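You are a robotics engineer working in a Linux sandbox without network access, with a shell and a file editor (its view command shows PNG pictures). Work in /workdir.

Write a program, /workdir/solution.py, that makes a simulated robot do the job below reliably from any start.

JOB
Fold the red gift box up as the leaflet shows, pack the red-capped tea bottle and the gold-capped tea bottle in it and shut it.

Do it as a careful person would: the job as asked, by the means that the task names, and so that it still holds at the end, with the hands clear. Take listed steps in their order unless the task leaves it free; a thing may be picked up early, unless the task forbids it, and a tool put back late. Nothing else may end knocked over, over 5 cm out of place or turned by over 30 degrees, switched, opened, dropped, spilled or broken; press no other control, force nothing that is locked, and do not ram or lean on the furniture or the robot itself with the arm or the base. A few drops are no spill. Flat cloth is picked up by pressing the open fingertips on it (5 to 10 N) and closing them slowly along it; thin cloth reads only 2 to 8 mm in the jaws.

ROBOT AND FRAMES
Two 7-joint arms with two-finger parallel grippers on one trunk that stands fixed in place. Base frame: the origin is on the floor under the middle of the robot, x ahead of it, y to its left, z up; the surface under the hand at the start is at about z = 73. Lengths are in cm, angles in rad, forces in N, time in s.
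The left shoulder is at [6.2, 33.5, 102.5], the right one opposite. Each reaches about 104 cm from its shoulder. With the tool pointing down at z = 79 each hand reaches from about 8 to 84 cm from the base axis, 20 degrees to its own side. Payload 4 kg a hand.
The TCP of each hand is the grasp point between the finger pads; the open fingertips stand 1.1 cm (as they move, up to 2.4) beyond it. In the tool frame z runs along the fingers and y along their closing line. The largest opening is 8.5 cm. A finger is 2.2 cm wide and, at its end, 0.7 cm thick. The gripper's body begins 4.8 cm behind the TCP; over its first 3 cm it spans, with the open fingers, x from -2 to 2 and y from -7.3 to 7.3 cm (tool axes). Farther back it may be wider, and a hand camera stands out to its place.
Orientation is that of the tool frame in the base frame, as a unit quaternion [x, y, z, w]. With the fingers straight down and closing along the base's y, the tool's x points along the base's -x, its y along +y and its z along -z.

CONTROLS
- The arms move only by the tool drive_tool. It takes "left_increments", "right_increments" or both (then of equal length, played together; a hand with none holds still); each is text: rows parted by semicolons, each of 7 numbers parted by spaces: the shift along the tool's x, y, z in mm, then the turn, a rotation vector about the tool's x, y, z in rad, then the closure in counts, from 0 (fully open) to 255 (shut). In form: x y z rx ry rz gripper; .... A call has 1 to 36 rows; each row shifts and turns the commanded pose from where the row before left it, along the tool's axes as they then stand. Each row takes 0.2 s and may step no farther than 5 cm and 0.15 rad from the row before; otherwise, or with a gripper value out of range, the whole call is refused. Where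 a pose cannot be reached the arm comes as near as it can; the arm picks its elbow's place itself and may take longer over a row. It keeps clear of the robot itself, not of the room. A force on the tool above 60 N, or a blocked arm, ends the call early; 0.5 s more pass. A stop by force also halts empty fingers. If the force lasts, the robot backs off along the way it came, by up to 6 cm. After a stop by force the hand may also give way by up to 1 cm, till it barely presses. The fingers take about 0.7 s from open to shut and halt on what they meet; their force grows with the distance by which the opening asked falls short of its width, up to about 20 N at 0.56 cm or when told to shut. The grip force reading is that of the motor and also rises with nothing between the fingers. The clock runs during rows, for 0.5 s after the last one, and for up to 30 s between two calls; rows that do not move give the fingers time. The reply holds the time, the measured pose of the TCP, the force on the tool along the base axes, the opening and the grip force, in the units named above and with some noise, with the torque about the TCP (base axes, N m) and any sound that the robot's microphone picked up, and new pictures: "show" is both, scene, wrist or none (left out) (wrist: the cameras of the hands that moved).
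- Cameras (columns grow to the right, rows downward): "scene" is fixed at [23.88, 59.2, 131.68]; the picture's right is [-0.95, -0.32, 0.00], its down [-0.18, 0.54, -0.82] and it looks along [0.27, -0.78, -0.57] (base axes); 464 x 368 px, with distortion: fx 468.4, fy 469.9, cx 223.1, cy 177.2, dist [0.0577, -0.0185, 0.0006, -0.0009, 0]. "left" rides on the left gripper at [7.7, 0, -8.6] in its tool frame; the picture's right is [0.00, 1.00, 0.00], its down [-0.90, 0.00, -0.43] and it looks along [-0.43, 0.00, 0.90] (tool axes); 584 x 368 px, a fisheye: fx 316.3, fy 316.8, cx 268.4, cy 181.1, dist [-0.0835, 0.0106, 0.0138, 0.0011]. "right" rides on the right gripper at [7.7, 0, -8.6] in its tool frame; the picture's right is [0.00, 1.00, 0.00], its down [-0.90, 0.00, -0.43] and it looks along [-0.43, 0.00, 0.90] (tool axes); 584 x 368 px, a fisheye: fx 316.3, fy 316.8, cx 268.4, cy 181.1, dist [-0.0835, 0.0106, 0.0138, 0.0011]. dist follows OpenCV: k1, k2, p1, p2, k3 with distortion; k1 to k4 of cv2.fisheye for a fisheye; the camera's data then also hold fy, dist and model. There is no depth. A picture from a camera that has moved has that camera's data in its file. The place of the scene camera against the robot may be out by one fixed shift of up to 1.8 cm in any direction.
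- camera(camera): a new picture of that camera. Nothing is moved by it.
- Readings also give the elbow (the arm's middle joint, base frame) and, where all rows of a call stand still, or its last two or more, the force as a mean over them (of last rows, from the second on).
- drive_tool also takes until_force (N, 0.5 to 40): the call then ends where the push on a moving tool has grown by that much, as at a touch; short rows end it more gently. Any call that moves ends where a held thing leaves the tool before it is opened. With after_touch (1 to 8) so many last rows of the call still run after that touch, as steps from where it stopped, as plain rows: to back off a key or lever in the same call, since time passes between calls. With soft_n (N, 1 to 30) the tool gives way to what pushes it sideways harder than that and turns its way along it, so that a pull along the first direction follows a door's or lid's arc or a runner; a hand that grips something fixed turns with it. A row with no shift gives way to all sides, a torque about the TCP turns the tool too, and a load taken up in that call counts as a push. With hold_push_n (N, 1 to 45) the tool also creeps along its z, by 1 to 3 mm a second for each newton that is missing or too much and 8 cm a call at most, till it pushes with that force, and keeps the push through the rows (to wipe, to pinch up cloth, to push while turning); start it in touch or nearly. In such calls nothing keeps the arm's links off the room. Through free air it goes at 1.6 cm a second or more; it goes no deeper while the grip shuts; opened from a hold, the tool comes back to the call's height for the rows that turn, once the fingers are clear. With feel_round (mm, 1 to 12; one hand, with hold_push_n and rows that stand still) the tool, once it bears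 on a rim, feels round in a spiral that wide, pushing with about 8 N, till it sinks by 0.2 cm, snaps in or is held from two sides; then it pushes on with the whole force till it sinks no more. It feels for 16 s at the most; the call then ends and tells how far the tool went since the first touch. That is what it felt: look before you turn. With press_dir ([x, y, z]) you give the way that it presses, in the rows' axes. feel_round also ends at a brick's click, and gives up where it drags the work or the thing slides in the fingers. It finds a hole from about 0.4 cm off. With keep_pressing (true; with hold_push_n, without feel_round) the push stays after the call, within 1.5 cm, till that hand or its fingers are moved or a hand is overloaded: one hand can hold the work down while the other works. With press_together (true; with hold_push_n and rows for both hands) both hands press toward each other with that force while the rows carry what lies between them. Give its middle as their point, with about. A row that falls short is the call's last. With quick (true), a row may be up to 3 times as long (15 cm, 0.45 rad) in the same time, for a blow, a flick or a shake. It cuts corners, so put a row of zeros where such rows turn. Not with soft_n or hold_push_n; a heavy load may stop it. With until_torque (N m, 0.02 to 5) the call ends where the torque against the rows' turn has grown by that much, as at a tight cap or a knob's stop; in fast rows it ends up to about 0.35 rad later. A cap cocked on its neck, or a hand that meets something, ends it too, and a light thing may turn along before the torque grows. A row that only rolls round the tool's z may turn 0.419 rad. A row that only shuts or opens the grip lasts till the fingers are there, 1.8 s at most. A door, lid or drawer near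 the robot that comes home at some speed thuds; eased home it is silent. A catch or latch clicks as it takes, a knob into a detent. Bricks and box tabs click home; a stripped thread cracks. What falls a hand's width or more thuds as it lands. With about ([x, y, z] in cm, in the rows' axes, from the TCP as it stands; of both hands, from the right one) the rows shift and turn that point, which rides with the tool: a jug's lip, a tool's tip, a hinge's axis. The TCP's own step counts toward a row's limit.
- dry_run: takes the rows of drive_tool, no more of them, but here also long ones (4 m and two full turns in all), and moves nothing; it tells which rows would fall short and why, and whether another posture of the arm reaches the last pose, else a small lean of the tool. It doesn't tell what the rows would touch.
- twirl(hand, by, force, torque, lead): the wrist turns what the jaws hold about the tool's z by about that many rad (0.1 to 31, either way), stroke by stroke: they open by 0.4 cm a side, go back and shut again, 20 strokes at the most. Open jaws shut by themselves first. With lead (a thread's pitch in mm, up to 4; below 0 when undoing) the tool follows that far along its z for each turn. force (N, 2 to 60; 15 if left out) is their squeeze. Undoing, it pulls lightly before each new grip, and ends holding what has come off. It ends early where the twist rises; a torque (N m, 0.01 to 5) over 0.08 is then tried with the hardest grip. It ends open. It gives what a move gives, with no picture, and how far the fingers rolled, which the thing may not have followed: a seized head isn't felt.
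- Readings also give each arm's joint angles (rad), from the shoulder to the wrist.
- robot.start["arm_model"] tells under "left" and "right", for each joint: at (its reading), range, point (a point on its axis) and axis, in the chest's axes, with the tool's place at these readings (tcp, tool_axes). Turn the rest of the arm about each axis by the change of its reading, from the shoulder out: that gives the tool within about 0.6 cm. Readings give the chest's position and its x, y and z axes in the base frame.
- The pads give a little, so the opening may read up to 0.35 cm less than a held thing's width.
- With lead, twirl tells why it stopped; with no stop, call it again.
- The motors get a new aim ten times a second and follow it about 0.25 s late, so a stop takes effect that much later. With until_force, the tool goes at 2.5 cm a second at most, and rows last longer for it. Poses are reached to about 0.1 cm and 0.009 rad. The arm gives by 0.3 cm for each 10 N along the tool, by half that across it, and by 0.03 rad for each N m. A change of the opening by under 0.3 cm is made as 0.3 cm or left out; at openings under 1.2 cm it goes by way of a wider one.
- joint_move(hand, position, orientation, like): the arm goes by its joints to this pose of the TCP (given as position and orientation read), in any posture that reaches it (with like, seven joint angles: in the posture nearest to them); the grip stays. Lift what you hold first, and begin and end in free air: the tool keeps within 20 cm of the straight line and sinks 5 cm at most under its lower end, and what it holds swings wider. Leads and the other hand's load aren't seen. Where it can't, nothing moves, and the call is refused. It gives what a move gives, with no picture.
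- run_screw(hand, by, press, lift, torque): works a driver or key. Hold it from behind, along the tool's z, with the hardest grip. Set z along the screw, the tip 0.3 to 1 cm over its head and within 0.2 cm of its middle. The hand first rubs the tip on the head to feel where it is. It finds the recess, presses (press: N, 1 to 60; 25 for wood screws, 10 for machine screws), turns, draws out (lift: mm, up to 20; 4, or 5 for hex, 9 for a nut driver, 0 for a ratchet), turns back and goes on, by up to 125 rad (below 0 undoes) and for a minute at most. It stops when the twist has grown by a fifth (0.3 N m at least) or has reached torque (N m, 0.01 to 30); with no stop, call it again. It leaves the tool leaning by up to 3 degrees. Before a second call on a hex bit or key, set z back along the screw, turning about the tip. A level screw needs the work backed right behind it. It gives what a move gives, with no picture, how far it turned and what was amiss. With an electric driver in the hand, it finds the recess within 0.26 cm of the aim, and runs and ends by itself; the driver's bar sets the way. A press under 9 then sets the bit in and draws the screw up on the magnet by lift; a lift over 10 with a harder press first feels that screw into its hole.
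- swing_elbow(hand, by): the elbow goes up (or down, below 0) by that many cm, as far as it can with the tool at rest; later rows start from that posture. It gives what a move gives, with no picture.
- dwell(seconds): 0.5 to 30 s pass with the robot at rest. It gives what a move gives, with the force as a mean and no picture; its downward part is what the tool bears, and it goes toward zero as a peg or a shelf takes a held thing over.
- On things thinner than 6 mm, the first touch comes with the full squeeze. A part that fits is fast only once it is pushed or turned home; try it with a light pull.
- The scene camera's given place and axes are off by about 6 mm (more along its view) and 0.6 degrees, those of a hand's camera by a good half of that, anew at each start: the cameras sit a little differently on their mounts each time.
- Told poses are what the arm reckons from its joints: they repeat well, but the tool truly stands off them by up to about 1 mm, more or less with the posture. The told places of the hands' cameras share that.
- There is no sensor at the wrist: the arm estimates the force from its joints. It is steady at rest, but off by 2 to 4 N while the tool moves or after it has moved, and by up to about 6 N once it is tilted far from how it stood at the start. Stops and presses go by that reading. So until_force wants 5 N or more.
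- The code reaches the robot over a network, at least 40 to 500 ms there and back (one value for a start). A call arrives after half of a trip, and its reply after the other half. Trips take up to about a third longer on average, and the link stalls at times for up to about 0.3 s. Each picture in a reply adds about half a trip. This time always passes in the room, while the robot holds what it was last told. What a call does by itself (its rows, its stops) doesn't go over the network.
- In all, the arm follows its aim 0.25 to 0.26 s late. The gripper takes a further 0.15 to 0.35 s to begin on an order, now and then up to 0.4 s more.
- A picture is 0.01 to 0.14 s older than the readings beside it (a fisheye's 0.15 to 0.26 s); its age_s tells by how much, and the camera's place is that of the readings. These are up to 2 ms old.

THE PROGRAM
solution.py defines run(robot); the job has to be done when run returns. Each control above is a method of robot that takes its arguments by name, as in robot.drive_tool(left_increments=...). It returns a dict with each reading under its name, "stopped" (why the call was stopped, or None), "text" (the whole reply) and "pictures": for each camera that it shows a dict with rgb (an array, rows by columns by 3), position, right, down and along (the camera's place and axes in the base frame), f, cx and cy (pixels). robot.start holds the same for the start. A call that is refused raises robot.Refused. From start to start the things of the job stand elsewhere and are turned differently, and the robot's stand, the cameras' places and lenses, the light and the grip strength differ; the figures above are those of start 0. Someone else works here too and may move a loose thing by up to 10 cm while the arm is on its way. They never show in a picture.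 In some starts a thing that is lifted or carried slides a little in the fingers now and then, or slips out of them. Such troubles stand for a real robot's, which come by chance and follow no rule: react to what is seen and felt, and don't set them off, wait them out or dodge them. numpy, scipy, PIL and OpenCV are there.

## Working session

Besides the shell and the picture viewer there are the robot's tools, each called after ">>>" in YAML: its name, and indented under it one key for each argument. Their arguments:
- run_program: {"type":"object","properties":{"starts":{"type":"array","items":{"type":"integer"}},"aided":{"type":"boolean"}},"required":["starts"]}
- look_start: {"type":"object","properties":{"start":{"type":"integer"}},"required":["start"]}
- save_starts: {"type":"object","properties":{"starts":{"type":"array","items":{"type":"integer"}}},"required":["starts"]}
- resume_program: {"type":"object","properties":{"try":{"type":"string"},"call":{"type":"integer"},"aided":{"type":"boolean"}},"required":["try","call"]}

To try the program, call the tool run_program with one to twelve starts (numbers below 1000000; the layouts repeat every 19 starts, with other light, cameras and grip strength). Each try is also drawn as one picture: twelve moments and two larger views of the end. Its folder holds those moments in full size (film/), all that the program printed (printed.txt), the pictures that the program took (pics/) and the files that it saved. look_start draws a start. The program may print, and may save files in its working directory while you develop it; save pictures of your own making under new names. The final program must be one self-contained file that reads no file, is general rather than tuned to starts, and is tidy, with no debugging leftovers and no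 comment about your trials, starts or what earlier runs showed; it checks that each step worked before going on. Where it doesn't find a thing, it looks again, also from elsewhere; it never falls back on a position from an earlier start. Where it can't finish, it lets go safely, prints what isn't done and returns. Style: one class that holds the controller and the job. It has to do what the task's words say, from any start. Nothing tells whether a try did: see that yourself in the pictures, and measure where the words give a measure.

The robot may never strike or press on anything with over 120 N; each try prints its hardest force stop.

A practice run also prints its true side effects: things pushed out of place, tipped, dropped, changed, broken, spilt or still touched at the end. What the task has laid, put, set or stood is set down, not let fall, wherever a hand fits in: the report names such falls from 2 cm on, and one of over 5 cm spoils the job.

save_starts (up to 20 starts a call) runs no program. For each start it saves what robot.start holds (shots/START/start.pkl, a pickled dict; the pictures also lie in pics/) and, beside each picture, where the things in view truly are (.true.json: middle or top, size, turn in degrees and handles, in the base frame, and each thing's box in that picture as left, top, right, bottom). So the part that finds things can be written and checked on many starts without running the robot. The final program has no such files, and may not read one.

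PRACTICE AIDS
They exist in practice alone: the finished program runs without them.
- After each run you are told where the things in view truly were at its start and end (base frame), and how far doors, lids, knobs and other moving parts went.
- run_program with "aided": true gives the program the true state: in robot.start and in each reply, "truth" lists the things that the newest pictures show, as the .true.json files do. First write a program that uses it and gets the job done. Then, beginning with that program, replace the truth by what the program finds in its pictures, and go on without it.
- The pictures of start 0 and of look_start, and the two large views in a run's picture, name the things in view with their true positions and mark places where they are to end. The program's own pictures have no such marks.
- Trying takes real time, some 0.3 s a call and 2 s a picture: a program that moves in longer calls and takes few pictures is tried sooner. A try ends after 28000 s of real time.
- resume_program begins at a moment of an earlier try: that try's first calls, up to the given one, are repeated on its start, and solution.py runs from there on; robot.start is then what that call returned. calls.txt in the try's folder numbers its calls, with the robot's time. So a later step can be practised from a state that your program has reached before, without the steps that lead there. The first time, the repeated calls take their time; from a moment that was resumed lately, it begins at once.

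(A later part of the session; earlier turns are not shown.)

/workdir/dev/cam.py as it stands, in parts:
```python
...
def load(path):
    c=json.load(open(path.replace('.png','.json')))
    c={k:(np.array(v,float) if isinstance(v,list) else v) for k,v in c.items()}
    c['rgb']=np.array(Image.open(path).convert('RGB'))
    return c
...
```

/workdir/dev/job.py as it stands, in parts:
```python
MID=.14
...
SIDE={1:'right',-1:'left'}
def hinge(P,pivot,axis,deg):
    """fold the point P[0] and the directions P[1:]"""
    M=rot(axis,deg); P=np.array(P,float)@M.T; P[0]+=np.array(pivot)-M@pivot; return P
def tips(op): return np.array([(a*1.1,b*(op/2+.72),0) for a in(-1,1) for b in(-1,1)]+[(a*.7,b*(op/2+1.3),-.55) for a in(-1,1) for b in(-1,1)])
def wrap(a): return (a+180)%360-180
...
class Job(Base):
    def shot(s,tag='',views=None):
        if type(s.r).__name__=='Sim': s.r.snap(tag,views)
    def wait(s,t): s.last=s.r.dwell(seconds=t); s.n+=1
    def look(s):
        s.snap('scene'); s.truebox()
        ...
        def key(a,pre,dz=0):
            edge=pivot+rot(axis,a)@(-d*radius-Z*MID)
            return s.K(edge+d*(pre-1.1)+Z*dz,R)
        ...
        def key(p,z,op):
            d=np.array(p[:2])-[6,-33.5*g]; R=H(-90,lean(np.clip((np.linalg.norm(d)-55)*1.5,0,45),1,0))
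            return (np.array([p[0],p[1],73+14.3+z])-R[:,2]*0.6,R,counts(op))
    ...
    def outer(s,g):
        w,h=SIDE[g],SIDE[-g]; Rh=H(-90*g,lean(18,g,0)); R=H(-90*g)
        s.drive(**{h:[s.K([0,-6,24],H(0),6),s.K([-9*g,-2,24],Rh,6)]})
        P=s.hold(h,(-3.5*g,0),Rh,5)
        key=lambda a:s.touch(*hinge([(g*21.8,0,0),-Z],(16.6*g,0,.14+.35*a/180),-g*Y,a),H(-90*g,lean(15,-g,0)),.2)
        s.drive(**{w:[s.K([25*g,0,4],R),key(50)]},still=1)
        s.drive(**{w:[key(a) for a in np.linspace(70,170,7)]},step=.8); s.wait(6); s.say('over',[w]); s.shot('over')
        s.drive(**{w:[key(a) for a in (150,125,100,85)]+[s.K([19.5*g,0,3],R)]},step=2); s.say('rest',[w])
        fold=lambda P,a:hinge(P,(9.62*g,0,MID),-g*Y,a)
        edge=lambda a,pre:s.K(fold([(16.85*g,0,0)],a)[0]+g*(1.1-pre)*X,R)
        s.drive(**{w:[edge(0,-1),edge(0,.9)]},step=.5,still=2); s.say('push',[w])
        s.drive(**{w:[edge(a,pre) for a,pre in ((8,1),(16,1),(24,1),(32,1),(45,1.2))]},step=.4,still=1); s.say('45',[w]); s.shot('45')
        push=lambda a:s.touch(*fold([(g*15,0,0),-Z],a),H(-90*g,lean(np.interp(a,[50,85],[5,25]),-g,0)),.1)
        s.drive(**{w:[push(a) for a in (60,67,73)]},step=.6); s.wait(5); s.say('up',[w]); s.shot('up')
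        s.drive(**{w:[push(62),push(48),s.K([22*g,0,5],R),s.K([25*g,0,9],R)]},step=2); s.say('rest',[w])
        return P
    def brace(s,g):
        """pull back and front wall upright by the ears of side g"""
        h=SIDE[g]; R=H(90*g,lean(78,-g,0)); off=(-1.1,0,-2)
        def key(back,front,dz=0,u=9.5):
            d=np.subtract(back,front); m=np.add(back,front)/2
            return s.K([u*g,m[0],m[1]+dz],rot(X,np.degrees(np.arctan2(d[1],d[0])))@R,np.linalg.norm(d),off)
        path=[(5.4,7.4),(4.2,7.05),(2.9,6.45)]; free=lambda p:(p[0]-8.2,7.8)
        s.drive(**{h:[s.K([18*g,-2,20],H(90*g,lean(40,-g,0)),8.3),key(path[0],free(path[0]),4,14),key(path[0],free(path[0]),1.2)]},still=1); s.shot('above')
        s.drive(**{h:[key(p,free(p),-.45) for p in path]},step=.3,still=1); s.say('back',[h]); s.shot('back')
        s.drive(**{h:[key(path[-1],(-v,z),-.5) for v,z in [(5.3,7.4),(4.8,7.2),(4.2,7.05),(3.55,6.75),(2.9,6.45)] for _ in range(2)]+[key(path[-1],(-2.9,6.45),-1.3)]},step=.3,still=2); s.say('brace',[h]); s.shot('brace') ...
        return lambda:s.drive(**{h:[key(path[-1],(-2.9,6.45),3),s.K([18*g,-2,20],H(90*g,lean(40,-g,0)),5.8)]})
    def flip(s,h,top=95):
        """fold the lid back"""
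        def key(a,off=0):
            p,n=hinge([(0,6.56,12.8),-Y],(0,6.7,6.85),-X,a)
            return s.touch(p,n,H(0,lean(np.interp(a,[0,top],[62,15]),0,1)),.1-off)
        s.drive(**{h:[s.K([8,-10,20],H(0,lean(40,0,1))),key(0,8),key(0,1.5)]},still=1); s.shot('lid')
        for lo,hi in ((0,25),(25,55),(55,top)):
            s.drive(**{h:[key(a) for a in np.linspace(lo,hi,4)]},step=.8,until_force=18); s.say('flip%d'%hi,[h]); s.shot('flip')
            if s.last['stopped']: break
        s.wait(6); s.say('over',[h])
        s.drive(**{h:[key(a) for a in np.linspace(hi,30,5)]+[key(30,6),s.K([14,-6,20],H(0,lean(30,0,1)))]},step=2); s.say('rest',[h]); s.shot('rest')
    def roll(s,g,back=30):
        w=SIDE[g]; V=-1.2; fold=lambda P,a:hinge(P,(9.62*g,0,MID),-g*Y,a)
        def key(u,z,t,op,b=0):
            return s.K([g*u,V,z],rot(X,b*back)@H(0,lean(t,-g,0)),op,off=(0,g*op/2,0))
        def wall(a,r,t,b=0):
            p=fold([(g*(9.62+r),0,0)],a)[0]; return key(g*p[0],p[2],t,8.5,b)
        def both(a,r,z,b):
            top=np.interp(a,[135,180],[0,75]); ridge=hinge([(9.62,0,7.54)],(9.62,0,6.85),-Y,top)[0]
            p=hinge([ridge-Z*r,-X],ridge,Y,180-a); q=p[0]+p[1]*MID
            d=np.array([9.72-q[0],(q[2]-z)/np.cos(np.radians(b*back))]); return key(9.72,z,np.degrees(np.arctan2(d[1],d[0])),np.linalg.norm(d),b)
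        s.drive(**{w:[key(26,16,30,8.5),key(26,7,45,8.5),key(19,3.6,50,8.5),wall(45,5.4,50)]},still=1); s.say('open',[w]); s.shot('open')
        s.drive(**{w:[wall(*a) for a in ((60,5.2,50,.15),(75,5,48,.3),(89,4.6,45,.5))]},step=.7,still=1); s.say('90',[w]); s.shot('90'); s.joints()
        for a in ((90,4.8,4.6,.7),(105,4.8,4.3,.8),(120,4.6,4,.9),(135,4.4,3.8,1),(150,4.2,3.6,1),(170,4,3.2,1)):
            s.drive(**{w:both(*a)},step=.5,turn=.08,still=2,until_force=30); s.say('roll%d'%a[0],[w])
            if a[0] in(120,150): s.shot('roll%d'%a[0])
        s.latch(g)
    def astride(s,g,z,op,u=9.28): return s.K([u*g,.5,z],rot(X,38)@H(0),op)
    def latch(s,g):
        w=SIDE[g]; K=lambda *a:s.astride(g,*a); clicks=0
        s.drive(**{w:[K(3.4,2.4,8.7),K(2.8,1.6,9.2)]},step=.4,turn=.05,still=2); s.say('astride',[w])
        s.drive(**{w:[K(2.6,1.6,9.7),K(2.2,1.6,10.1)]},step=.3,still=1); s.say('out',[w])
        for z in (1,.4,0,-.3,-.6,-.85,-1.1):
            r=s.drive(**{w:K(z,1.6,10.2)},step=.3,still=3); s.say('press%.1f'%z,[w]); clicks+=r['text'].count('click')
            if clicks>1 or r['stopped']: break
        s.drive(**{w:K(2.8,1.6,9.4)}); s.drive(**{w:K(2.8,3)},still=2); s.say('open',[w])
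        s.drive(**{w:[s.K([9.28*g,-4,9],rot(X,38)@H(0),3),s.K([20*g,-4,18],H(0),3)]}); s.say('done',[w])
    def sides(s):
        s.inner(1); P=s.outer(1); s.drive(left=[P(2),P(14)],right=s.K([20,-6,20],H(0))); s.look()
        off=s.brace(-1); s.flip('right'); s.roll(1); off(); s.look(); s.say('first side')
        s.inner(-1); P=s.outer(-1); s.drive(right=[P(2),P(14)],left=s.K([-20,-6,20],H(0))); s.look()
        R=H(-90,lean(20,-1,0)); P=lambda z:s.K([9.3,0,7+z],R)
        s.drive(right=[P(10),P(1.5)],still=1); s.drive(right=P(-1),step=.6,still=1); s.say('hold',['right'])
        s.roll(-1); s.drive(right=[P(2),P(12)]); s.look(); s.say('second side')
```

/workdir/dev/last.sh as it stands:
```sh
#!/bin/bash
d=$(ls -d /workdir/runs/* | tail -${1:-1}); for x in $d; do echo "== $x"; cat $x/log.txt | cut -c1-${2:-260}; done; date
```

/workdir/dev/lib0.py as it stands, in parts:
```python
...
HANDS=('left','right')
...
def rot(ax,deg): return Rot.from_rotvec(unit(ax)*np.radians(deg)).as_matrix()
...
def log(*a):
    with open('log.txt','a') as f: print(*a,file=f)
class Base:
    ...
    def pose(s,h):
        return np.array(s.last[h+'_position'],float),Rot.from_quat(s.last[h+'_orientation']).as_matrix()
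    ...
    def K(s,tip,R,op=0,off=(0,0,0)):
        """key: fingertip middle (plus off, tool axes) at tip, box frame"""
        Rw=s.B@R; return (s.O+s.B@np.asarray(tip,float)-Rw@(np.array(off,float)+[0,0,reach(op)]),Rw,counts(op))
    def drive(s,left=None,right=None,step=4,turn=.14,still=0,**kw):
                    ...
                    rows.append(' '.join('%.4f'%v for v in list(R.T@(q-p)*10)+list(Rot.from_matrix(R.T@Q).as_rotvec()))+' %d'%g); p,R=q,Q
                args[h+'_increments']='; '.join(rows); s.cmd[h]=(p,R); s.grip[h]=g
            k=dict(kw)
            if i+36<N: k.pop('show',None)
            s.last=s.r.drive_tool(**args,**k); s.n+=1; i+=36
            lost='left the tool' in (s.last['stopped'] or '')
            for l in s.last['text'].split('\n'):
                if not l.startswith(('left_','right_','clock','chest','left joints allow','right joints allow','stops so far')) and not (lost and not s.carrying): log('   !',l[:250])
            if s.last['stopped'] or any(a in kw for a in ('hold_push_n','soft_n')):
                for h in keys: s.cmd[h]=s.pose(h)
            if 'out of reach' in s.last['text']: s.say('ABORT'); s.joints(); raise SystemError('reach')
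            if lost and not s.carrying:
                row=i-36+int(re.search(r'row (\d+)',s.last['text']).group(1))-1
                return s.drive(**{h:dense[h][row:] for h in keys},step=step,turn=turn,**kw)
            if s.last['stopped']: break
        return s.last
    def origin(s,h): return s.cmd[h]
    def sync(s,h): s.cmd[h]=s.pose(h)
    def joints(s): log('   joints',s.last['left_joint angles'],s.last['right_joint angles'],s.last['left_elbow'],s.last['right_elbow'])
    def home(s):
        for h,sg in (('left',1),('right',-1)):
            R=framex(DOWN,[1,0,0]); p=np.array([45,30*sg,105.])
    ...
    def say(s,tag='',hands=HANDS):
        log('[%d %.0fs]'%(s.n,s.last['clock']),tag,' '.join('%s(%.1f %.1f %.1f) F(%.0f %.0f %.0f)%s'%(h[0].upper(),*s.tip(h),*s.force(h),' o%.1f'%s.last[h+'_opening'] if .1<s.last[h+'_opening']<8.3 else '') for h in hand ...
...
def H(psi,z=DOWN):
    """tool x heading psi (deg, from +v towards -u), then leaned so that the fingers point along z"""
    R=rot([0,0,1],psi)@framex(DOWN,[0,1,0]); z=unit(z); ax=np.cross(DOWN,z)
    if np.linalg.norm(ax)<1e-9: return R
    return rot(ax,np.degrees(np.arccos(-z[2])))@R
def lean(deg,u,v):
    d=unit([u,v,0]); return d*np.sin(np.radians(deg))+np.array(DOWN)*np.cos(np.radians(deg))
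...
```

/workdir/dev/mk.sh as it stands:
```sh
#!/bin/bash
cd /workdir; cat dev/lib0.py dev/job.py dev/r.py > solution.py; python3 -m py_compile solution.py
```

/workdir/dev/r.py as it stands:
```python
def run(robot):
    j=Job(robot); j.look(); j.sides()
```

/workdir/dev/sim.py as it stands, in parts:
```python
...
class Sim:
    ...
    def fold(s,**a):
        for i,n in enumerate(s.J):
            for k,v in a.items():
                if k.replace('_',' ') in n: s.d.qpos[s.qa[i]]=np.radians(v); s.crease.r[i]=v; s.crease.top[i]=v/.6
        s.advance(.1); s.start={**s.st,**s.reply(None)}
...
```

```bash
/workdir/dev/last.sh 1 170 | grep -v joints
```

```text
== /workdir/runs/036_start5
[4 394s] hold L(11.9 0.2 0.3) F(-6 -7 24) o7.3 | @50.1,-0.2,-90 Lbear=87 Lfear=88 Rbear=90 Rfear=89 Rtop=0.7 Rwing=94 bwall=66 fwall=70 tuck=101
[7 400s] nudge R(24.6 -0.1 0.3) F(13 1 1) | Rin=2.0 Rtop=2.1
[8 401s] off R(25.7 -0.2 0.5) F(0 2 0) | Rin=1.2 Rtop=1.1
[9 404s] push R(24.6 -0.1 -0.0) F(17 -0 6) | 
[10 407s] lift20 R(24.0 -0.1 2.5) F(14 1 3) | @50.1,-0.1,-90 Rin=12 Rtop=12
[11 410s] lift40 R(22.1 -0.1 4.6) F(6 1 4) | Rin=38 Rtop=14
[13 418s] over R(15.0 -0.1 5.5) F(1 1 3) | Rin=104 Rtop=12
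[14 422s] rest R(28.0 -0.1 16.0) F(1 1 1) | Rin=59 Rtop=2.9
[19 436s] hold L(-3.5 0.1 0.6) F(-5 -5 26) o5.2 | Lwing=93
[22 448s] over R(11.5 -0.1 1.8) F(2 2 3) | @50.2,-0.1,-90 Rin=155 Rtop=11
[23 451s] rest R(19.5 -0.1 3.0) F(-0 2 2) | Rin=91 Rtop=3.1
[24 454s] push R(18.1 -0.0 0.0) F(16 0 5) | Rin=105
[25 458s] 45 R(15.4 0.0 5.6) F(13 -3 13) | Rin=95 Rout=49 Rtop=4.5
[27 465s] up R(12.6 0.2 6.7) F(15 -6 37) | @50.3,0.1,-90 Rin=93 Rout=72 Rtop=0.5
[28 468s] rest R(24.9 -0.1 9.1) F(-0 1 1) | Rout=36 Rtop=3.1
[33 480s] back L(-7.3 -1.2 7.6) F(3 -3 8) | @50.5,0.1,-90 bwall=92
[34 485s] brace L(-7.3 -0.0 6.9) F(-1 -4 25) o5.8 | Lfear=85 fwall=92
[36 491s] flip25 R(-0.0 8.8 12.5) F(2 -3 2) | @50.6,0.0,-90 Lbear=85 Lfear=83 bwall=90 lid=-23
[37 493s] flip55 R(-0.0 11.6 10.5) F(1 -1 4) | @50.6,0.0,-89 lid=-54
[38 495s] flip95 R(0.0 12.6 7.0) F(1 1 6) | lid=-94
[39 502s] over R(0.0 12.6 6.9) F(1 0 5) | bwall=91
[40 507s] rest R(14.1 -6.0 20.1) F(2 1 2) | Lbear=84 Lfear=82 lid=-58
[41 511s] open R(10.8 -1.1 7.3) F(2 -0 -0) | Rout=46 bwall=92
[42 514s] 90 R(6.9 -1.9 7.9) F(4 2 -1) | Rout=87
[43 515s] roll90 R(7.3 -1.7 6.3) F(4 1 0) o6.0 | @50.6,0.0,-90
[44 517s] roll105 R(7.3 -1.5 5.5) F(2 0 1) o5.2 | Rin=103 Rout=90 Rtop=3.8
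[45 519s] roll120 R(7.7 -1.6 4.9) F(1 -0 2) o4.5 | Lbear=86 Lfear=83 Rin=117 Rtop=5.1
[46 520s] roll135 R(8.2 -1.4 4.4) F(2 1 2) o3.2 | Rin=133 Rtop=6.4
[47 522s] roll150 R(8.4 -1.3 3.9) F(-0 -1 3) o2.7 | Rin=141 Rtop=9.3
[48 524s] roll170 R(8.7 -1.3 3.7) F(-3 -2 6) o2.0 | Rfear=90 Rin=135 Rtop=26
[49 526s] astride R(8.9 0.3 3.4) F(-1 -5 10) o1.9 | @50.8,0.0,-88 Lbear=86 Lfear=80 Rin=133 Rtop=32
[51 529s] out R(9.8 0.6 2.5) F(-3 1 7) o1.6 | @50.8,-0.7,-88 Lbear=81 Lfear=72 Rin=127 Rtop=44
[52 531s] press1.0 R(9.8 0.5 2.2) F(-2 -5 28) o1.6 | Rin=125 Rtop=47
[53 533s] press0.4 R(9.8 0.5 2.1) F(-1 -6 40) o1.6 | Rin=123 Rtop=49
[54 534s] press0.0 R(9.8 0.5 2.1) F(0 -8 48) o1.7 | Rin=118 Rtop=54
[55 536s] press-0.3 R(9.8 0.5 2.0) F(0 -8 53) o1.8 | Rin=114 Rtop=59
[56 537s] press-0.6 R(9.8 0.5 1.9) F(1 -9 59) o1.9 | Rin=107 Rtop=66
   ! stopped in row 2 (right hand): the force on the tool passed its limit at 62 N (the readings are from after the stop); the commanded pose is now the measured one
[57 538s] press-0.8 R(9.8 0.5 2.1) F(2 -3 9) o1.5 | @50.9,-0.7,-88 Rin=117 Rtop=57 bwall=91 fwall=91
[59 540s] open R(9.3 0.5 2.6) F(1 -0 0) o3.1 | @50.8,-0.4,-88 Lbear=83 Lfear=76 Lout=0.6 Rin=118 Rtop=43 bwall=90 fwall=90
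[60 543s] done R(20.1 -4.1 17.8) F(-0 0 1) o3.0 | @50.3,-0.5,-91 Lbear=80 Lfear=73 Rin=87 Rout=52 Rtop=31 fwall=88 lid=-56
[62 545s] first side L(-18.4 -2.2 21.1) F(-1 -5 0) o5.8 R(19.6 -3.6 17.8) F(-0 0 2) o3.0 | Rbear=89 Rfear=88 Rin=83 Rout=50
[65 557s] hold R(-11.8 0.3 0.2) F(7 -4 26) o7.3 | @50.2,-0.6,-91 Lbear=87 Lfear=86 Lout=0.0 bwall=72 fwall=76
[68 563s] nudge L(-23.3 0.1 1.4) F(1 -1 0) | 
[69 564s] off L(-25.4 0.0 1.4) F(-1 -1 1) | 
[70 566s] push L(-23.1 0.0 0.9) F(-0 -3 2) | 
[71 570s] lift20 L(-22.7 0.1 3.4) F(1 -1 1) | 
[72 573s] lift40 L(-21.6 0.1 5.5) F(-0 -3 0) | 
[74 581s] over L(-14.7 0.0 6.5) F(-1 -3 1) | @50.3,-0.5,-91
[75 584s] rest L(-27.8 0.1 16.9) F(1 -3 2) | 
[80 597s] hold R(3.5 0.1 0.5) F(4 -4 28) o5.3 | @50.2,-0.6,-91 Rbear=86 Rout=48
[83 611s] over L(-11.3 -0.0 2.9) F(1 -1 1) | @50.3,-0.5,-91 bwall=71
[84 613s] rest L(-19.2 0.0 4.1) F(1 -2 -1) | 
[85 616s] push L(-16.7 -0.0 1.0) F(-0 -0 2) | 
[86 620s] 45 L(-14.4 0.0 6.3) F(1 -1 0) | 
[88 628s] up L(-12.0 -0.1 6.1) F(-0 -1 0) | 
[89 630s] rest L(-24.8 0.1 10.1) F(1 -2 1) | 
[94 643s] hold R(9.2 0.1 7.6) F(4 -6 30) | 
[95 646s] open L(-10.7 -1.3 7.2) F(1 -3 -0) | Rbear=88
[96 648s] 90 L(-6.8 -2.1 7.7) F(1 -3 1) | bwall=73
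[97 650s] roll90 L(-7.2 -1.9 6.3) F(2 -3 -1) o5.9 | Lfear=88 Rbear=89 Rout=47 Rtop=32
[98 651s] roll105 L(-7.3 -1.7 5.5) F(0 -3 1) o5.3 | 
[99 653s] roll120 L(-7.6 -1.7 4.7) F(0 -3 -1) o4.4 | Rbear=90 bwall=74
[100 654s] roll135 L(-8.0 -1.5 4.2) F(2 -2 -0) o3.4 | 
[101 655s] roll150 L(-8.4 -1.4 3.9) F(-0 -3 2) o2.7 | Rtop=33
[102 657s] roll170 L(-9.0 -1.4 3.3) F(-0 -2 1) o1.5 | Rout=46
[103 659s] astride L(-9.2 0.4 2.9) F(-1 -2 0) o1.6 | Rbear=91
[104 661s] out L(-10.1 0.5 2.3) F(0 -1 -0) o1.6 | Lfear=87 Rfear=89 bwall=75
[105 663s] press1.0 L(-10.1 0.8 1.8) F(1 1 14) o1.6 | Rbear=92 Rtop=34 fwall=79
[106 664s] press0.4 L(-10.0 1.0 1.7) F(-2 6 22) o1.6 | fwall=82
[107 666s] press0.0 L(-10.0 1.3 1.5) F(-3 9 27) o1.6 | Rbear=94 bwall=76 fwall=84
[108 667s] press-0.3 L(-10.0 1.4 1.5) F(-3 11 31) o1.6 | Rout=45 Rtop=35 fwall=86
[109 669s] press-0.6 L(-10.0 1.6 1.4) F(-3 13 33) o1.6 | Rbear=95 fwall=87
[110 670s] press-0.8 L(-9.9 1.4 1.1) F(-1 10 34) o1.6 | @49.9,-0.3,-88 Lfear=90 Rbear=92 Rout=43 bwall=77 fwall=92
[111 672s] press-1.1 L(-9.9 1.4 1.1) F(-2 9 40) o1.6 | 
[113 674s] open L(-9.3 0.4 2.9) F(1 -1 1) o3.0 | @49.6,-0.1,-86 Lfear=88 Rout=41 fwall=79
[114 676s] done L(-20.0 -4.0 18.1) F(2 -3 2) o3.0 | 
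[116 678s] second side L(-19.8 -1.8 18.1) F(2 -2 2) o3.0 R(9.7 0.1 19.0) F(0 1 -1) | @49.5,-0.1,-87 Rbear=91 Rtop=33 fwall=76
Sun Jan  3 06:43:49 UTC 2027
```

```bash
cd /workdir && python3 - <<'E'
s=open('dev/lib0.py').read()
s=s.replace("""            if s.last['stopped'] or any(a in kw for a in ('hold_push_n','soft_n')):
                for h in keys: s.cmd[h]=s.pose(h)
""","""            if s.last['stopped']:
                for h in HANDS: s.cmd[h]=s.pose(h)
""")
s=s.replace("""    def sync(s,h): s.cmd[h]=s.pose(h)
""","""    def sync(s,h):
        e=s.pose(h)[0]-s.cmd[h][0]
        if np.linalg.norm(e)>.2: log('   resync',h,e); s.cmd[h]=s.pose(h)
""")
open('dev/lib0.py','w').write(s)
s=open('dev/job.py').read()
a=s.index("        s.drive(**{w:[edge(a,pre) for a,pre in ((8,1)"); b=s.index("        return P\n    def brace")
s=s[:a]+'''        s.drive(**{w:[edge(a,1) for a in (8,16,24,32)]},step=.4,still=1); s.say('32',[w]); s.shot('32')
        push=lambda a:s.K([g*(9.62+7.25*np.cos(np.radians(a))+1.2),0,3.6],R)
        s.drive(**{w:push(45)},step=.5); s.say('45',[w])
        s.drive(**{w:push(72)},step=.6); s.wait(5); s.say('up',[w]); s.shot('up')
        s.drive(**{w:[s.K([21*g,0,3.6],R),s.K([25*g,0,9],R)]},step=2); s.say('rest',[w])
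'''+s[b:]
s=s.replace("def roll(s,g,back=30):\n        w=SIDE[g]; V=-1.2;","def roll(s,g,back=38):\n        w=SIDE[g]; V=.5;")
a=s.index("    def latch(s,g):"); b=s.index("    def sides(s):")
s=s[:a]+'''    def latch(s,g):
        w=SIDE[g]; K=lambda *a:s.astride(g,*a); clicks=0
        def do(tag,keys,**kw):
            r=s.drive(**{w:keys},**{'step':.3,'still':3,**kw}); s.say(tag,[w]); return r
        do('squeeze',K(3,0),step=.5); do('pull',K(1.6,0))
        do('open',K(1.6,3)); do('crease',K(0,3)); s.wait(4); do('ease',K(2.8,3),step=1)
        do('squeeze',K(2.8,0)); do('pull',K(1.2,0)); do('out',K(1.2,0,10)); do('loose',K(1.2,1.6,10.2))
        for z in (.6,.2,-.2,-.5,-.8,-1.1):
            r=do('press%.1f'%z,K(z,1.6,10.2)); clicks+=r['text'].count('click')
            if clicks>1 or r['stopped']: break
        s.drive(**{w:[K(z,1.6,9.4),K(2.8,1.6,9.3)]}); do('open',K(2.8,4))
        s.drive(**{w:[s.K([9.28*g,-4,9],rot(X,38)@H(0),4),s.K([20*g,-4,18],H(0),4)]}); s.say('done',[w]); s.sync(w)
        if clicks<2: raise SystemError('no click')
'''+s[b:]
s=s.replace("off(); s.look()","off(); s.sync('left'); s.look()")
open('dev/job.py','w').write(s)
E
dev/mk.sh
```

```text
(no output)
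```

>>> resume_program:
  try: "026_start5"
  call: 142
  aided: true

```text
start 5: the program crashed; ended at 556 s after 68 calls; force stops 0; side effects: gift box left front ear is still touched; gift box left back ear is still touched; picture: runs/037_start5/film.png
truly, at the start (base frame, cm): red gift box middle [44.6, -0.3, 73.1], turned -62.0 degrees; red-capped tea bottle middle [37.5, 29.9, 80.3], turned -120.0 degrees; red gift box inside top [45.0, -0.1, 73.3], turned -62.0 degrees; gold-capped tea bottle middle [44.8, -33.6, 80.3], turned 114.0 degrees; gold bottle cap middle [44.8, -33.6, 87.2], turned 114.0 degrees; red bottle cap middle [37.5, 29.9, 87.2], turned -120.0 degrees; red gift box right inner wall middle [54.2, -18.2, 73.1], turned to 0.0 degrees (shut 90.0, open 0.0); red gift box right wall top middle [52.5, -15.0, 73.1], turned to 0.0 degrees (shut 90.0, open 0.0); red gift box left back ear middle [47.5, 15.2, 73.1], turned to 0.0 degrees (shut 90.0, open 0.0); red gift box left lid wing middle [57.0, 18.9, 73.1], turned to 0.0 degrees (shut 90.0, open 0.0); red gift box right outer wall middle [50.8, -11.8, 73.1], turned to 0.0 degrees (shut 90.0, open 0.0); red gift box right front ear middle [41.7, -15.9, 73.1], turned to -0.0 degrees (shut 90.0, open 0.0); red gift box back wall middle [53.5, 4.4, 73.1], turned to -0.0 degrees (shut 90.0, open 0.0); red gift box lid middle [62.2, 9.1, 73.1], turned to -0.0 degrees (shut 90.0, open 0.0); red gift box left outer wall middle [38.4, 11.1, 73.1], turned to 0.0 degrees (shut 90.0, open 0.0); red gift box left wall top middle [36.7, 14.4, 73.1], turned to 0.0 degrees (shut 90.0, open 0.0)
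truly, at the end (base frame, cm): red gift box middle [50.9, 0.4, 73.2], turned -90.0 degrees; red-capped tea bottle middle [60.1, 43.1, 80.3], turned -120.0 degrees; red gift box inside top [51.3, 0.4, 73.3], turned -90.0 degrees; gold-capped tea bottle middle [59.9, -43.1, 80.3], turned 114.0 degrees; red gift box left front ear middle [47.3, 10.3, 76.3], turned to 79.1 degrees (shut 90.0, open 0.0); red gift box left back ear middle [54.8, 10.2, 76.6], turned to 80.6 degrees (shut 90.0, open 0.0); red gift box left outer wall middle [50.9, 13.4, 73.1], turned to 0.0 degrees (shut 90.0, open 0.0); red gift box left wall top middle [50.9, 17.1, 73.2], turned to 0.1 degrees (shut 90.0, open 0.0); red gift box front wall middle [44.3, 0.5, 76.5], turned to 92.0 degrees (shut 90.0, open 0.0); red gift box back wall middle [57.8, 0.4, 76.5], turned to 86.4 degrees (shut 90.0, open 0.0); red gift box left lid wing middle [62.1, 8.8, 85.7], turned to 92.3 degrees (shut 90.0, open 0.0); red gift box left inner wall middle [50.9, 20.8, 73.2], turned to 0.1 degrees (shut 90.0, open 0.0); red gift box lid middle [63.4, 0.4, 83.6], turned to -51.8 degrees (shut 90.0, open 0.0); red gift box right inner wall middle [50.9, -15.9, 77.0], turned to 92.7 degrees (shut 90.0, open 0.0); red gift box right front ear middle [47.3, -8.9, 76.3], turned to 89.1 degrees (shut 90.0, open 0.0); red gift box right back ear middle [54.8, -8.9, 76.6], turned to 89.2 degrees (shut 90.0, open 0.0)
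truly, parts that move: red gift box right inner wall turns from 90 (shut) to 0 (open) degrees: 0 at the start, 0 to 154.7 on the way, 92.7 at the end; red gift box right wall top turns from 90 (shut) to 0 (open) degrees: 0 at the start, 0 to 16 on the way, 6.4 at the end; red gift box left back ear turns from 90 (shut) to 0 (open) degrees: 0 at the start, 0 to 86.8 on the way, 80.6 at the end; red gift box left lid wing turns from 90 (shut) to 0 (open) degrees: 0 at the start, 0 to 92.8 on the way, 92.3 at the end; red gift box right outer wall turns from 90 (shut) to 0 (open) degrees: 0 at the start, -1.3 to 37 on the way, 0.2 at the end; red gift box right front ear turns from 90 (shut) to 0 (open) degrees: -0 at the start, -0 to 90.6 on the way, 89.1 at the end; red gift box back wall turns from 90 (shut) to 0 (open) degrees: -0 at the start, -0 to 92 on the way, 86.4 at the end; red gift box lid turns from 90 (shut) to 0 (open) degrees: -0 at the start, -85.9 to -0 on the way, -51.8 at the end
Traceback (most recent call last):
  File "solution.py", line 333, in run
    j=Job(robot); j.look(); j.sides()
                            ~~~~~~~^^
  File "solution.py", line 327, in sides
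    off=s.brace(-1); s.flip('right'); s.roll(1); off(); s.sync('left'); s.look(); s.say('first side')
                                      ~~~~~~^^^
  File "solution.py", line 310, in roll
    s.latch(g)
    ~~~~~~~^^^
  File "solution.py", line 324, in latch
    if clicks<2: raise SystemError('no click')
                 ^^^^^^^^^^^^^^^^^^^^^^^^^^^^^
SystemError: no click
```

```bash
/workdir/dev/last.sh 1 170 | grep -v joints | tail -n +11
```

```text
[22 447s] over R(11.5 -0.0 1.8) F(1 1 3) | Rin=155 Rtop=10
[23 449s] rest R(19.5 -0.0 3.1) F(2 0 1) | Rin=91 Rtop=2.8
[24 453s] push R(18.1 -0.0 0.1) F(15 -0 4) | Rin=105
[25 456s] 32 R(16.9 -0.0 4.1) F(14 -1 8) | @50.2,-0.2,-90 Rin=104 Rout=33 Rtop=4.2
[26 457s] 45 R(17.0 0.0 3.9) F(16 -2 9) | Rout=31
[28 464s] up R(15.2 0.5 4.6) F(32 0 24) | @50.5,1.1,-90 Rin=108 Rout=37 Rtop=9.9
[29 466s] rest R(24.9 -0.0 9.0) F(0 2 1) | @50.6,1.0,-90 Rin=92 Rtop=2.7
[34 478s] back L(-7.3 -1.1 7.6) F(0 -3 6) | @50.8,0.8,-90 bwall=92
[35 482s] brace L(-7.2 -0.0 6.9) F(-1 -3 24) o5.6 | Lbear=84 Lfear=87 bwall=85 fwall=92
[37 488s] flip25 R(-0.0 8.8 12.5) F(1 -3 2) | lid=-11
[38 490s] flip55 R(-0.0 11.5 10.6) F(2 -1 5) | lid=-41
[39 492s] flip95 R(-0.0 12.8 7.1) F(2 1 6) | lid=-85
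[40 499s] over R(-0.0 12.8 7.1) F(2 1 6) | 
[41 504s] rest R(14.0 -6.0 20.1) F(2 1 3) | lid=-53
[42 507s] open R(10.9 0.5 7.3) F(4 1 0) | Rin=132 Rout=16 Rtop=6.5
[43 510s] 90 R(6.9 -0.4 7.8) F(2 -1 1) | Rin=141 Rout=17
[44 512s] roll90 R(7.3 -0.2 6.4) F(2 -0 2) o6.0 | Lbear=85 Rfear=91 Rin=138 Rout=13
[45 513s] roll105 R(7.4 -0.1 5.5) F(2 1 2) o5.4 | Rin=141 Rout=12
[46 514s] roll120 R(7.7 -0.0 4.9) F(1 1 1) o4.5 | Rin=142 Rout=11
[47 516s] roll135 R(8.1 0.2 4.3) F(1 1 1) o3.4 | Rin=144
[48 517s] roll150 R(8.4 0.4 3.9) F(2 1 2) o2.6 | Rin=146
[49 518s] roll170 R(9.0 0.5 3.4) F(1 1 2) o1.5 | Rin=148
[50 520s] squeeze R(9.2 0.5 3.2) F(-1 2 4) o0.3 | Rin=150 Rout=14
[51 522s] pull R(9.2 0.5 3.1) F(2 -8 30) o0.3 | 
[52 525s] open R(9.2 0.4 1.8) F(-2 -0 4) o3.1 | Rin=155 Rout=-0.0 Rtop=12
[53 528s] crease R(9.1 0.3 1.4) F(2 -8 29) o3.1 | Rtop=16
[55 534s] ease R(9.3 0.4 3.0) F(-1 -1 4) o3.0 | Rin=147 Rtop=9.1
[56 536s] squeeze R(9.3 0.6 3.0) F(0 2 2) o0.3 | Rin=125 Rout=6.0 Rtop=5.9
[57 538s] pull R(9.3 0.6 2.9) F(6 -9 33) o0.3 | @50.9,0.8,-90 Rin=126 Rout=4.7 bwall=86
[58 540s] out R(9.3 0.6 2.9) F(-4 -8 30) o0.3 | Rout=4.1
[59 541s] loose R(9.5 0.4 1.9) F(-8 -2 11) o1.4 | @50.9,0.5,-90 Lbear=83 Lfear=84 Rbear=88 Rfear=87 Rin=138 Rout=-1.3 Rtop=1.4
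[60 543s] press0.6 R(9.2 0.4 1.6) F(-10 -2 17) o1.4 | Lbear=81 Lfear=80 Rin=142 Rout=-0.0 Rtop=0.8
[61 545s] press0.2 R(9.2 0.4 1.5) F(-10 -4 24) o1.4 | @50.9,0.4,-90 Lfear=79 Rfear=88 Rin=143 Rtop=0.3
[62 546s] press-0.2 R(9.2 0.4 1.4) F(-9 -6 31) o1.4 | 
[63 548s] press-0.5 R(9.2 0.5 1.4) F(-8 -8 37) o1.4 | Rin=144
[64 549s] press-0.8 R(9.1 0.5 1.4) F(-6 -9 44) o1.4 | Rbear=89
[65 550s] press-1.1 R(9.1 0.5 1.3) F(-6 -9 48) o1.4 | 
[67 553s] open R(9.3 0.6 3.0) F(1 -1 1) o4.0 | Rin=118 Rtop=6.4
[68 556s] done R(20.0 -3.9 18.2) F(0 1 2) o4.0 | Rin=93 lid=-52
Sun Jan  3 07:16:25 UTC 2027
```

```bash
cd /workdir && python3 - <<'E'
import json,glob
print([ [t['foot_top_z'][0] for t in json.load(open('shots/%d/pics/000_scene.true.json'%i))['things'] if t['name']=='red gift box'] for i in range(19)])
s=open('dev/job.py').read()
a=s.index("        s.drive(**{w:[edge(a,1) for a in (8,16,24,32)]}"); b=s.index("        return P\n    def brace")
s=s[:a]+'''        s.drive(**{w:[edge(a,1) for a in (8,16,24,32,42)]},step=.4,still=1); s.say('42',[w]); s.shot('42')
        arc=lambda a:s.K(fold([(16.2*g,0,0)],a)[0]+g*.6*X,R)
        s.drive(**{w:[arc(a) for a in (52,60,68,74)]},step=.5); s.wait(5); s.say('up',[w]); s.shot('up')
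        s.drive(**{w:[arc(60),edge(45,0),s.K([21*g,0,5],R),s.K([25*g,0,9],R)]},step=1.5); s.say('rest',[w])
'''+s[b:]
a=s.index("        path=[(5.4,7.4)"); b=s.index("    def flip(s")
s=s[:a]+'''        corner=lambda v,e=1:(e*(v+.15),MID+np.sqrt(7.46**2-(6.7-v)**2)); free=lambda p:(p[0]-8.3,7.9)
        first,last=corner(5.6),corner(3)
        s.drive(**{h:[s.K([18*g,-2,20],H(90*g,lean(40,-g,0)),8.3),key(first,free(first),4,14),key(first,free(first),1.2)]},still=1); s.shot('above')
        s.drive(**{h:[key(corner(v),free(corner(v)),-.5) for v in (5.6,5.6,4.7,3.8,3)]},step=.3,still=1); s.say('back',[h]); s.shot('back')
        s.drive(**{h:[key(last,corner(v,-1),-.6) for v in np.linspace(5.05,3.05,6) for _ in range(3)]},step=.3,still=1); s.say('front',[h])
        end=lambda dz:key((2.45,6.35),(-2.45,6.35),dz)
        s.drive(**{h:[key((2.8,6.5),(-2.8,6.5),-.8)]*3+[end(-1.3)]},step=.3,still=2); s.say('brace',[h]); s.shot('brace'); s.joints()
        return lambda:s.drive(**{h:[end(3),s.K([18*g,-2,20],H(90*g,lean(40,-g,0)),4.9)]})
'''+s[b:]
open('dev/job.py','w').write(s)
E
dev/mk.sh
```

```text
[[73.0], [73.0], [73.0], [73.0], [73.0], [73.0], [73.0], [73.0], [73.0], [73.0], [73.0], [73.0], [73.0], [73.0], [73.0], [73.0], [73.0], [73.0], [73.0]]
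```

>>> resume_program:
  try: "026_start5"
  call: 142
  aided: true

```text
start 5: the program crashed; ended at 563 s after 68 calls; force stops 2, the hardest at 67 N; side effects: gift box left front ear is still touched; gift box left back ear is still touched; picture: runs/038_start5/film.png
truly, at the start (base frame, cm): red gift box middle [44.6, -0.3, 73.1], turned -62.0 degrees; red-capped tea bottle middle [37.5, 29.9, 80.3], turned -120.0 degrees; red gift box inside top [45.0, -0.1, 73.3], turned -62.0 degrees; gold-capped tea bottle middle [44.8, -33.6, 80.3], turned 114.0 degrees; gold bottle cap middle [44.8, -33.6, 87.2], turned 114.0 degrees; red bottle cap middle [37.5, 29.9, 87.2], turned -120.0 degrees; red gift box right inner wall middle [54.2, -18.2, 73.1], turned to 0.0 degrees (shut 90.0, open 0.0); red gift box right wall top middle [52.5, -15.0, 73.1], turned to 0.0 degrees (shut 90.0, open 0.0); red gift box left back ear middle [47.5, 15.2, 73.1], turned to 0.0 degrees (shut 90.0, open 0.0); red gift box left lid wing middle [57.0, 18.9, 73.1], turned to 0.0 degrees (shut 90.0, open 0.0); red gift box right outer wall middle [50.8, -11.8, 73.1], turned to 0.0 degrees (shut 90.0, open 0.0); red gift box right front ear middle [41.7, -15.9, 73.1], turned to -0.0 degrees (shut 90.0, open 0.0); red gift box back wall middle [53.5, 4.4, 73.1], turned to -0.0 degrees (shut 90.0, open 0.0); red gift box lid middle [62.2, 9.1, 73.1], turned to -0.0 degrees (shut 90.0, open 0.0); red gift box left outer wall middle [38.4, 11.1, 73.1], turned to 0.0 degrees (shut 90.0, open 0.0); red gift box left wall top middle [36.7, 14.4, 73.1], turned to 0.0 degrees (shut 90.0, open 0.0)
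truly, at the end (base frame, cm): red gift box middle [50.7, -0.4, 73.1], turned -91.0 degrees; red-capped tea bottle middle [60.1, 43.1, 80.3], turned -120.0 degrees; red gift box inside top [51.1, -0.4, 73.3], turned -91.0 degrees; gold-capped tea bottle middle [59.9, -43.1, 80.3], turned 114.0 degrees; red gift box left front ear middle [47.2, 9.4, 76.3], turned to 81.2 degrees (shut 90.0, open 0.0); red gift box left back ear middle [55.0, 9.4, 76.7], turned to 79.3 degrees (shut 90.0, open 0.0); red gift box left outer wall middle [50.9, 12.6, 73.2], turned to 0.3 degrees (shut 90.0, open 0.0); red gift box left wall top middle [51.0, 16.3, 73.2], turned to -0.0 degrees (shut 90.0, open 0.0); red gift box front wall middle [44.1, -0.3, 76.5], turned to 91.3 degrees (shut 90.0, open 0.0); red gift box back wall middle [57.8, -0.5, 76.5], turned to 82.7 degrees (shut 90.0, open 0.0); red gift box left inner wall middle [51.0, 19.9, 73.2], turned to -0.0 degrees (shut 90.0, open 0.0); red gift box left lid wing middle [62.7, 7.8, 85.5], turned to 93.0 degrees (shut 90.0, open 0.0); red gift box right wall top middle [50.5, -14.2, 78.8], turned to 34.8 degrees (shut 90.0, open 0.0); red gift box right inner wall middle [50.5, -11.0, 79.9], turned to 78.7 degrees (shut 90.0, open 0.0); red gift box lid middle [63.8, -0.6, 83.3], turned to -50.3 degrees (shut 90.0, open 0.0); red gift box right front ear middle [46.9, -9.7, 76.3], turned to 89.1 degrees (shut 90.0, open 0.0)
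truly, parts that move: red gift box right inner wall turns from 90 (shut) to 0 (open) degrees: 0 at the start, 0 to 154.7 on the way, 78.7 at the end; red gift box right wall top turns from 90 (shut) to 0 (open) degrees: 0 at the start, 0 to 73.9 on the way, 34.8 at the end; red gift box left back ear turns from 90 (shut) to 0 (open) degrees: 0 at the start, 0 to 88.2 on the way, 79.3 at the end; red gift box left lid wing turns from 90 (shut) to 0 (open) degrees: 0 at the start, 0 to 93.4 on the way, 93 at the end; red gift box right outer wall turns from 90 (shut) to 0 (open) degrees: 0 at the start, 0 to 90.4 on the way, 89.2 at the end; red gift box right front ear turns from 90 (shut) to 0 (open) degrees: -0 at the start, -0 to 91.3 on the way, 89.1 at the end; red gift box back wall turns from 90 (shut) to 0 (open) degrees: -0 at the start, -0 to 90.8 on the way, 82.7 at the end; red gift box lid turns from 90 (shut) to 0 (open) degrees: -0 at the start, -83.7 to -0 on the way, -50.3 at the end
Traceback (most recent call last):
  File "solution.py", line 335, in run
    j=Job(robot); j.look(); j.sides()
                            ~~~~~~~^^
  File "solution.py", line 329, in sides
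    off=s.brace(-1); s.flip('right'); s.roll(1); off(); s.sync('left'); s.look(); s.say('first side')
                                      ~~~~~~^^^
  File "solution.py", line 312, in roll
    s.latch(g)
    ~~~~~~~^^^
  File "solution.py", line 326, in latch
    if clicks<2: raise SystemError('no click')
                 ^^^^^^^^^^^^^^^^^^^^^^^^^^^^^
SystemError: no click
```

```bash
/workdir/dev/last.sh 1 170 | grep -v joints | tail -n +12
```

```text
[23 452s] rest R(19.5 -0.0 3.1) F(0 0 1) | @50.1,-0.2,-90 Rin=91 Rtop=2.8
[24 455s] push R(18.1 -0.0 0.0) F(15 -0 4) | @50.1,-0.1,-90 Rin=103
[25 459s] 42 R(15.9 0.0 5.3) F(12 -1 10) | Rin=95 Rout=45 Rtop=3.9
[27 467s] up R(12.3 0.0 7.2) F(6 -2 17) | Rin=93 Rout=77 Rtop=3.4
[28 470s] rest R(25.0 -0.1 9.0) F(-0 1 0) | Rout=42 Rtop=2.3
[33 482s] back L(-7.2 -1.1 7.7) F(1 -6 7) | @50.3,-0.2,-91 Lbear=88 bwall=91
[34 486s] front L(-7.3 0.1 7.1) F(3 -2 11) o6.3 | @50.5,-0.2,-91 Lbear=85 Lfear=86 fwall=88
[35 488s] brace L(-7.2 -0.2 6.9) F(-0 -6 24) o4.9 | bwall=88 fwall=92
[37 494s] flip25 R(0.0 8.9 12.5) F(2 -2 2) | Lbear=83 bwall=83 lid=-10
[38 497s] flip55 R(-0.0 11.5 10.5) F(1 -2 4) | bwall=82 lid=-38
[39 499s] flip95 R(-0.0 12.8 7.0) F(1 0 6) | lid=-83
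[40 506s] over R(-0.0 12.8 7.0) F(1 0 5) | 
[41 510s] rest R(14.1 -6.0 20.1) F(1 0 1) | lid=-51
[42 514s] open R(10.9 0.5 7.2) F(2 -0 -0) | Rout=45
[43 516s] 90 R(7.0 -0.5 7.7) F(4 1 -0) | Rout=86
[44 518s] roll90 R(7.3 -0.3 6.2) F(3 -1 1) o6.0 | Rfear=90 Rout=88
[45 519s] roll105 R(7.3 -0.1 5.6) F(2 1 2) o5.3 | Rin=104 Rout=90 Rtop=3.6
[46 521s] roll120 R(7.7 -0.0 4.8) F(1 -1 2) o4.5 | Lfear=87 Rin=119 Rtop=6.3 bwall=82
[47 522s] roll135 R(8.1 0.2 4.3) F(2 0 3) o3.4 | Rin=132 Rtop=7.7
[48 524s] roll150 R(8.3 0.2 4.0) F(-2 -2 4) o2.9 | Rtop=16
[49 526s] roll170 R(8.9 0.3 3.5) F(1 -3 7) o1.7 | Rfear=91 Rin=127 Rtop=41
[50 527s] squeeze R(9.3 0.3 3.3) F(0 -3 7) o0.9 | @50.6,-0.2,-91 Rfear=90 Rin=123 Rtop=57
[51 530s] pull R(9.3 0.3 3.2) F(4 -11 34) o0.9 | Lbear=82 Rin=120 Rtop=60
[52 532s] open R(9.2 0.2 2.2) F(2 -6 14) o3.0 | @50.5,-0.2,-91 Rin=114
[53 535s] crease R(9.1 0.2 2.0) F(4 -12 43) o3.0 | Rin=102 Rtop=70 bwall=84
[55 541s] ease R(9.3 0.4 2.9) F(0 1 2) o3.0 | @50.6,-0.2,-91 Rin=105 Rtop=62
[56 543s] squeeze R(9.3 0.5 2.8) F(-1 2 1) o0.9 | Rin=119 Rtop=60
[57 545s] pull R(9.3 0.5 2.8) F(4 -7 33) o0.9 | 
[58 547s] out R(9.3 0.5 2.8) F(-6 -6 31) o0.9 | Lbear=81
[59 549s] loose R(9.5 0.4 2.1) F(-8 -4 17) o1.6 | Lfear=86 Rin=112 Rtop=66
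[60 550s] press0.6 R(9.5 0.3 2.0) F(-6 -6 30) o1.6 | Rin=109 Rtop=70
[61 552s] press0.2 R(9.5 0.3 2.0) F(-5 -7 37) o1.6 | 
[62 553s] press-0.2 R(9.5 0.3 1.9) F(-4 -10 44) o1.6 | 
[63 555s] press-0.5 R(9.5 0.3 1.9) F(-3 -11 50) o1.6 | 
[64 556s] press-0.8 R(9.4 0.3 1.9) F(-2 -12 56) o1.6 | Rin=108
   ! stopped in row 2 (right hand): the force on the tool passed its limit at 62 N (the readings are from after the stop); the commanded pose is now the measured one
[65 557s] press-1.1 R(9.6 0.4 2.0) F(2 -1 7) o1.6 | @50.7,-0.4,-90 Lbear=80 Lfear=82 Rin=114 Rtop=63
   ! stopped in row 2 (right hand): the force on the tool passed its limit at 67 N (the readings are from after the stop); the commanded pose is now the measured one
[67 560s] open R(9.2 0.5 2.6) F(1 1 1) o4.0 | @50.8,-0.3,-91 Rin=108 Rout=89 Rtop=52
[68 563s] done R(19.8 -4.1 17.8) F(1 0 0) o4.0 | @50.7,-0.4,-91 Lfear=81 Rfear=89 Rin=79 Rtop=35 lid=-50
   resync right [-0.12  0.17 -0.16]
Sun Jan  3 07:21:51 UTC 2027
```

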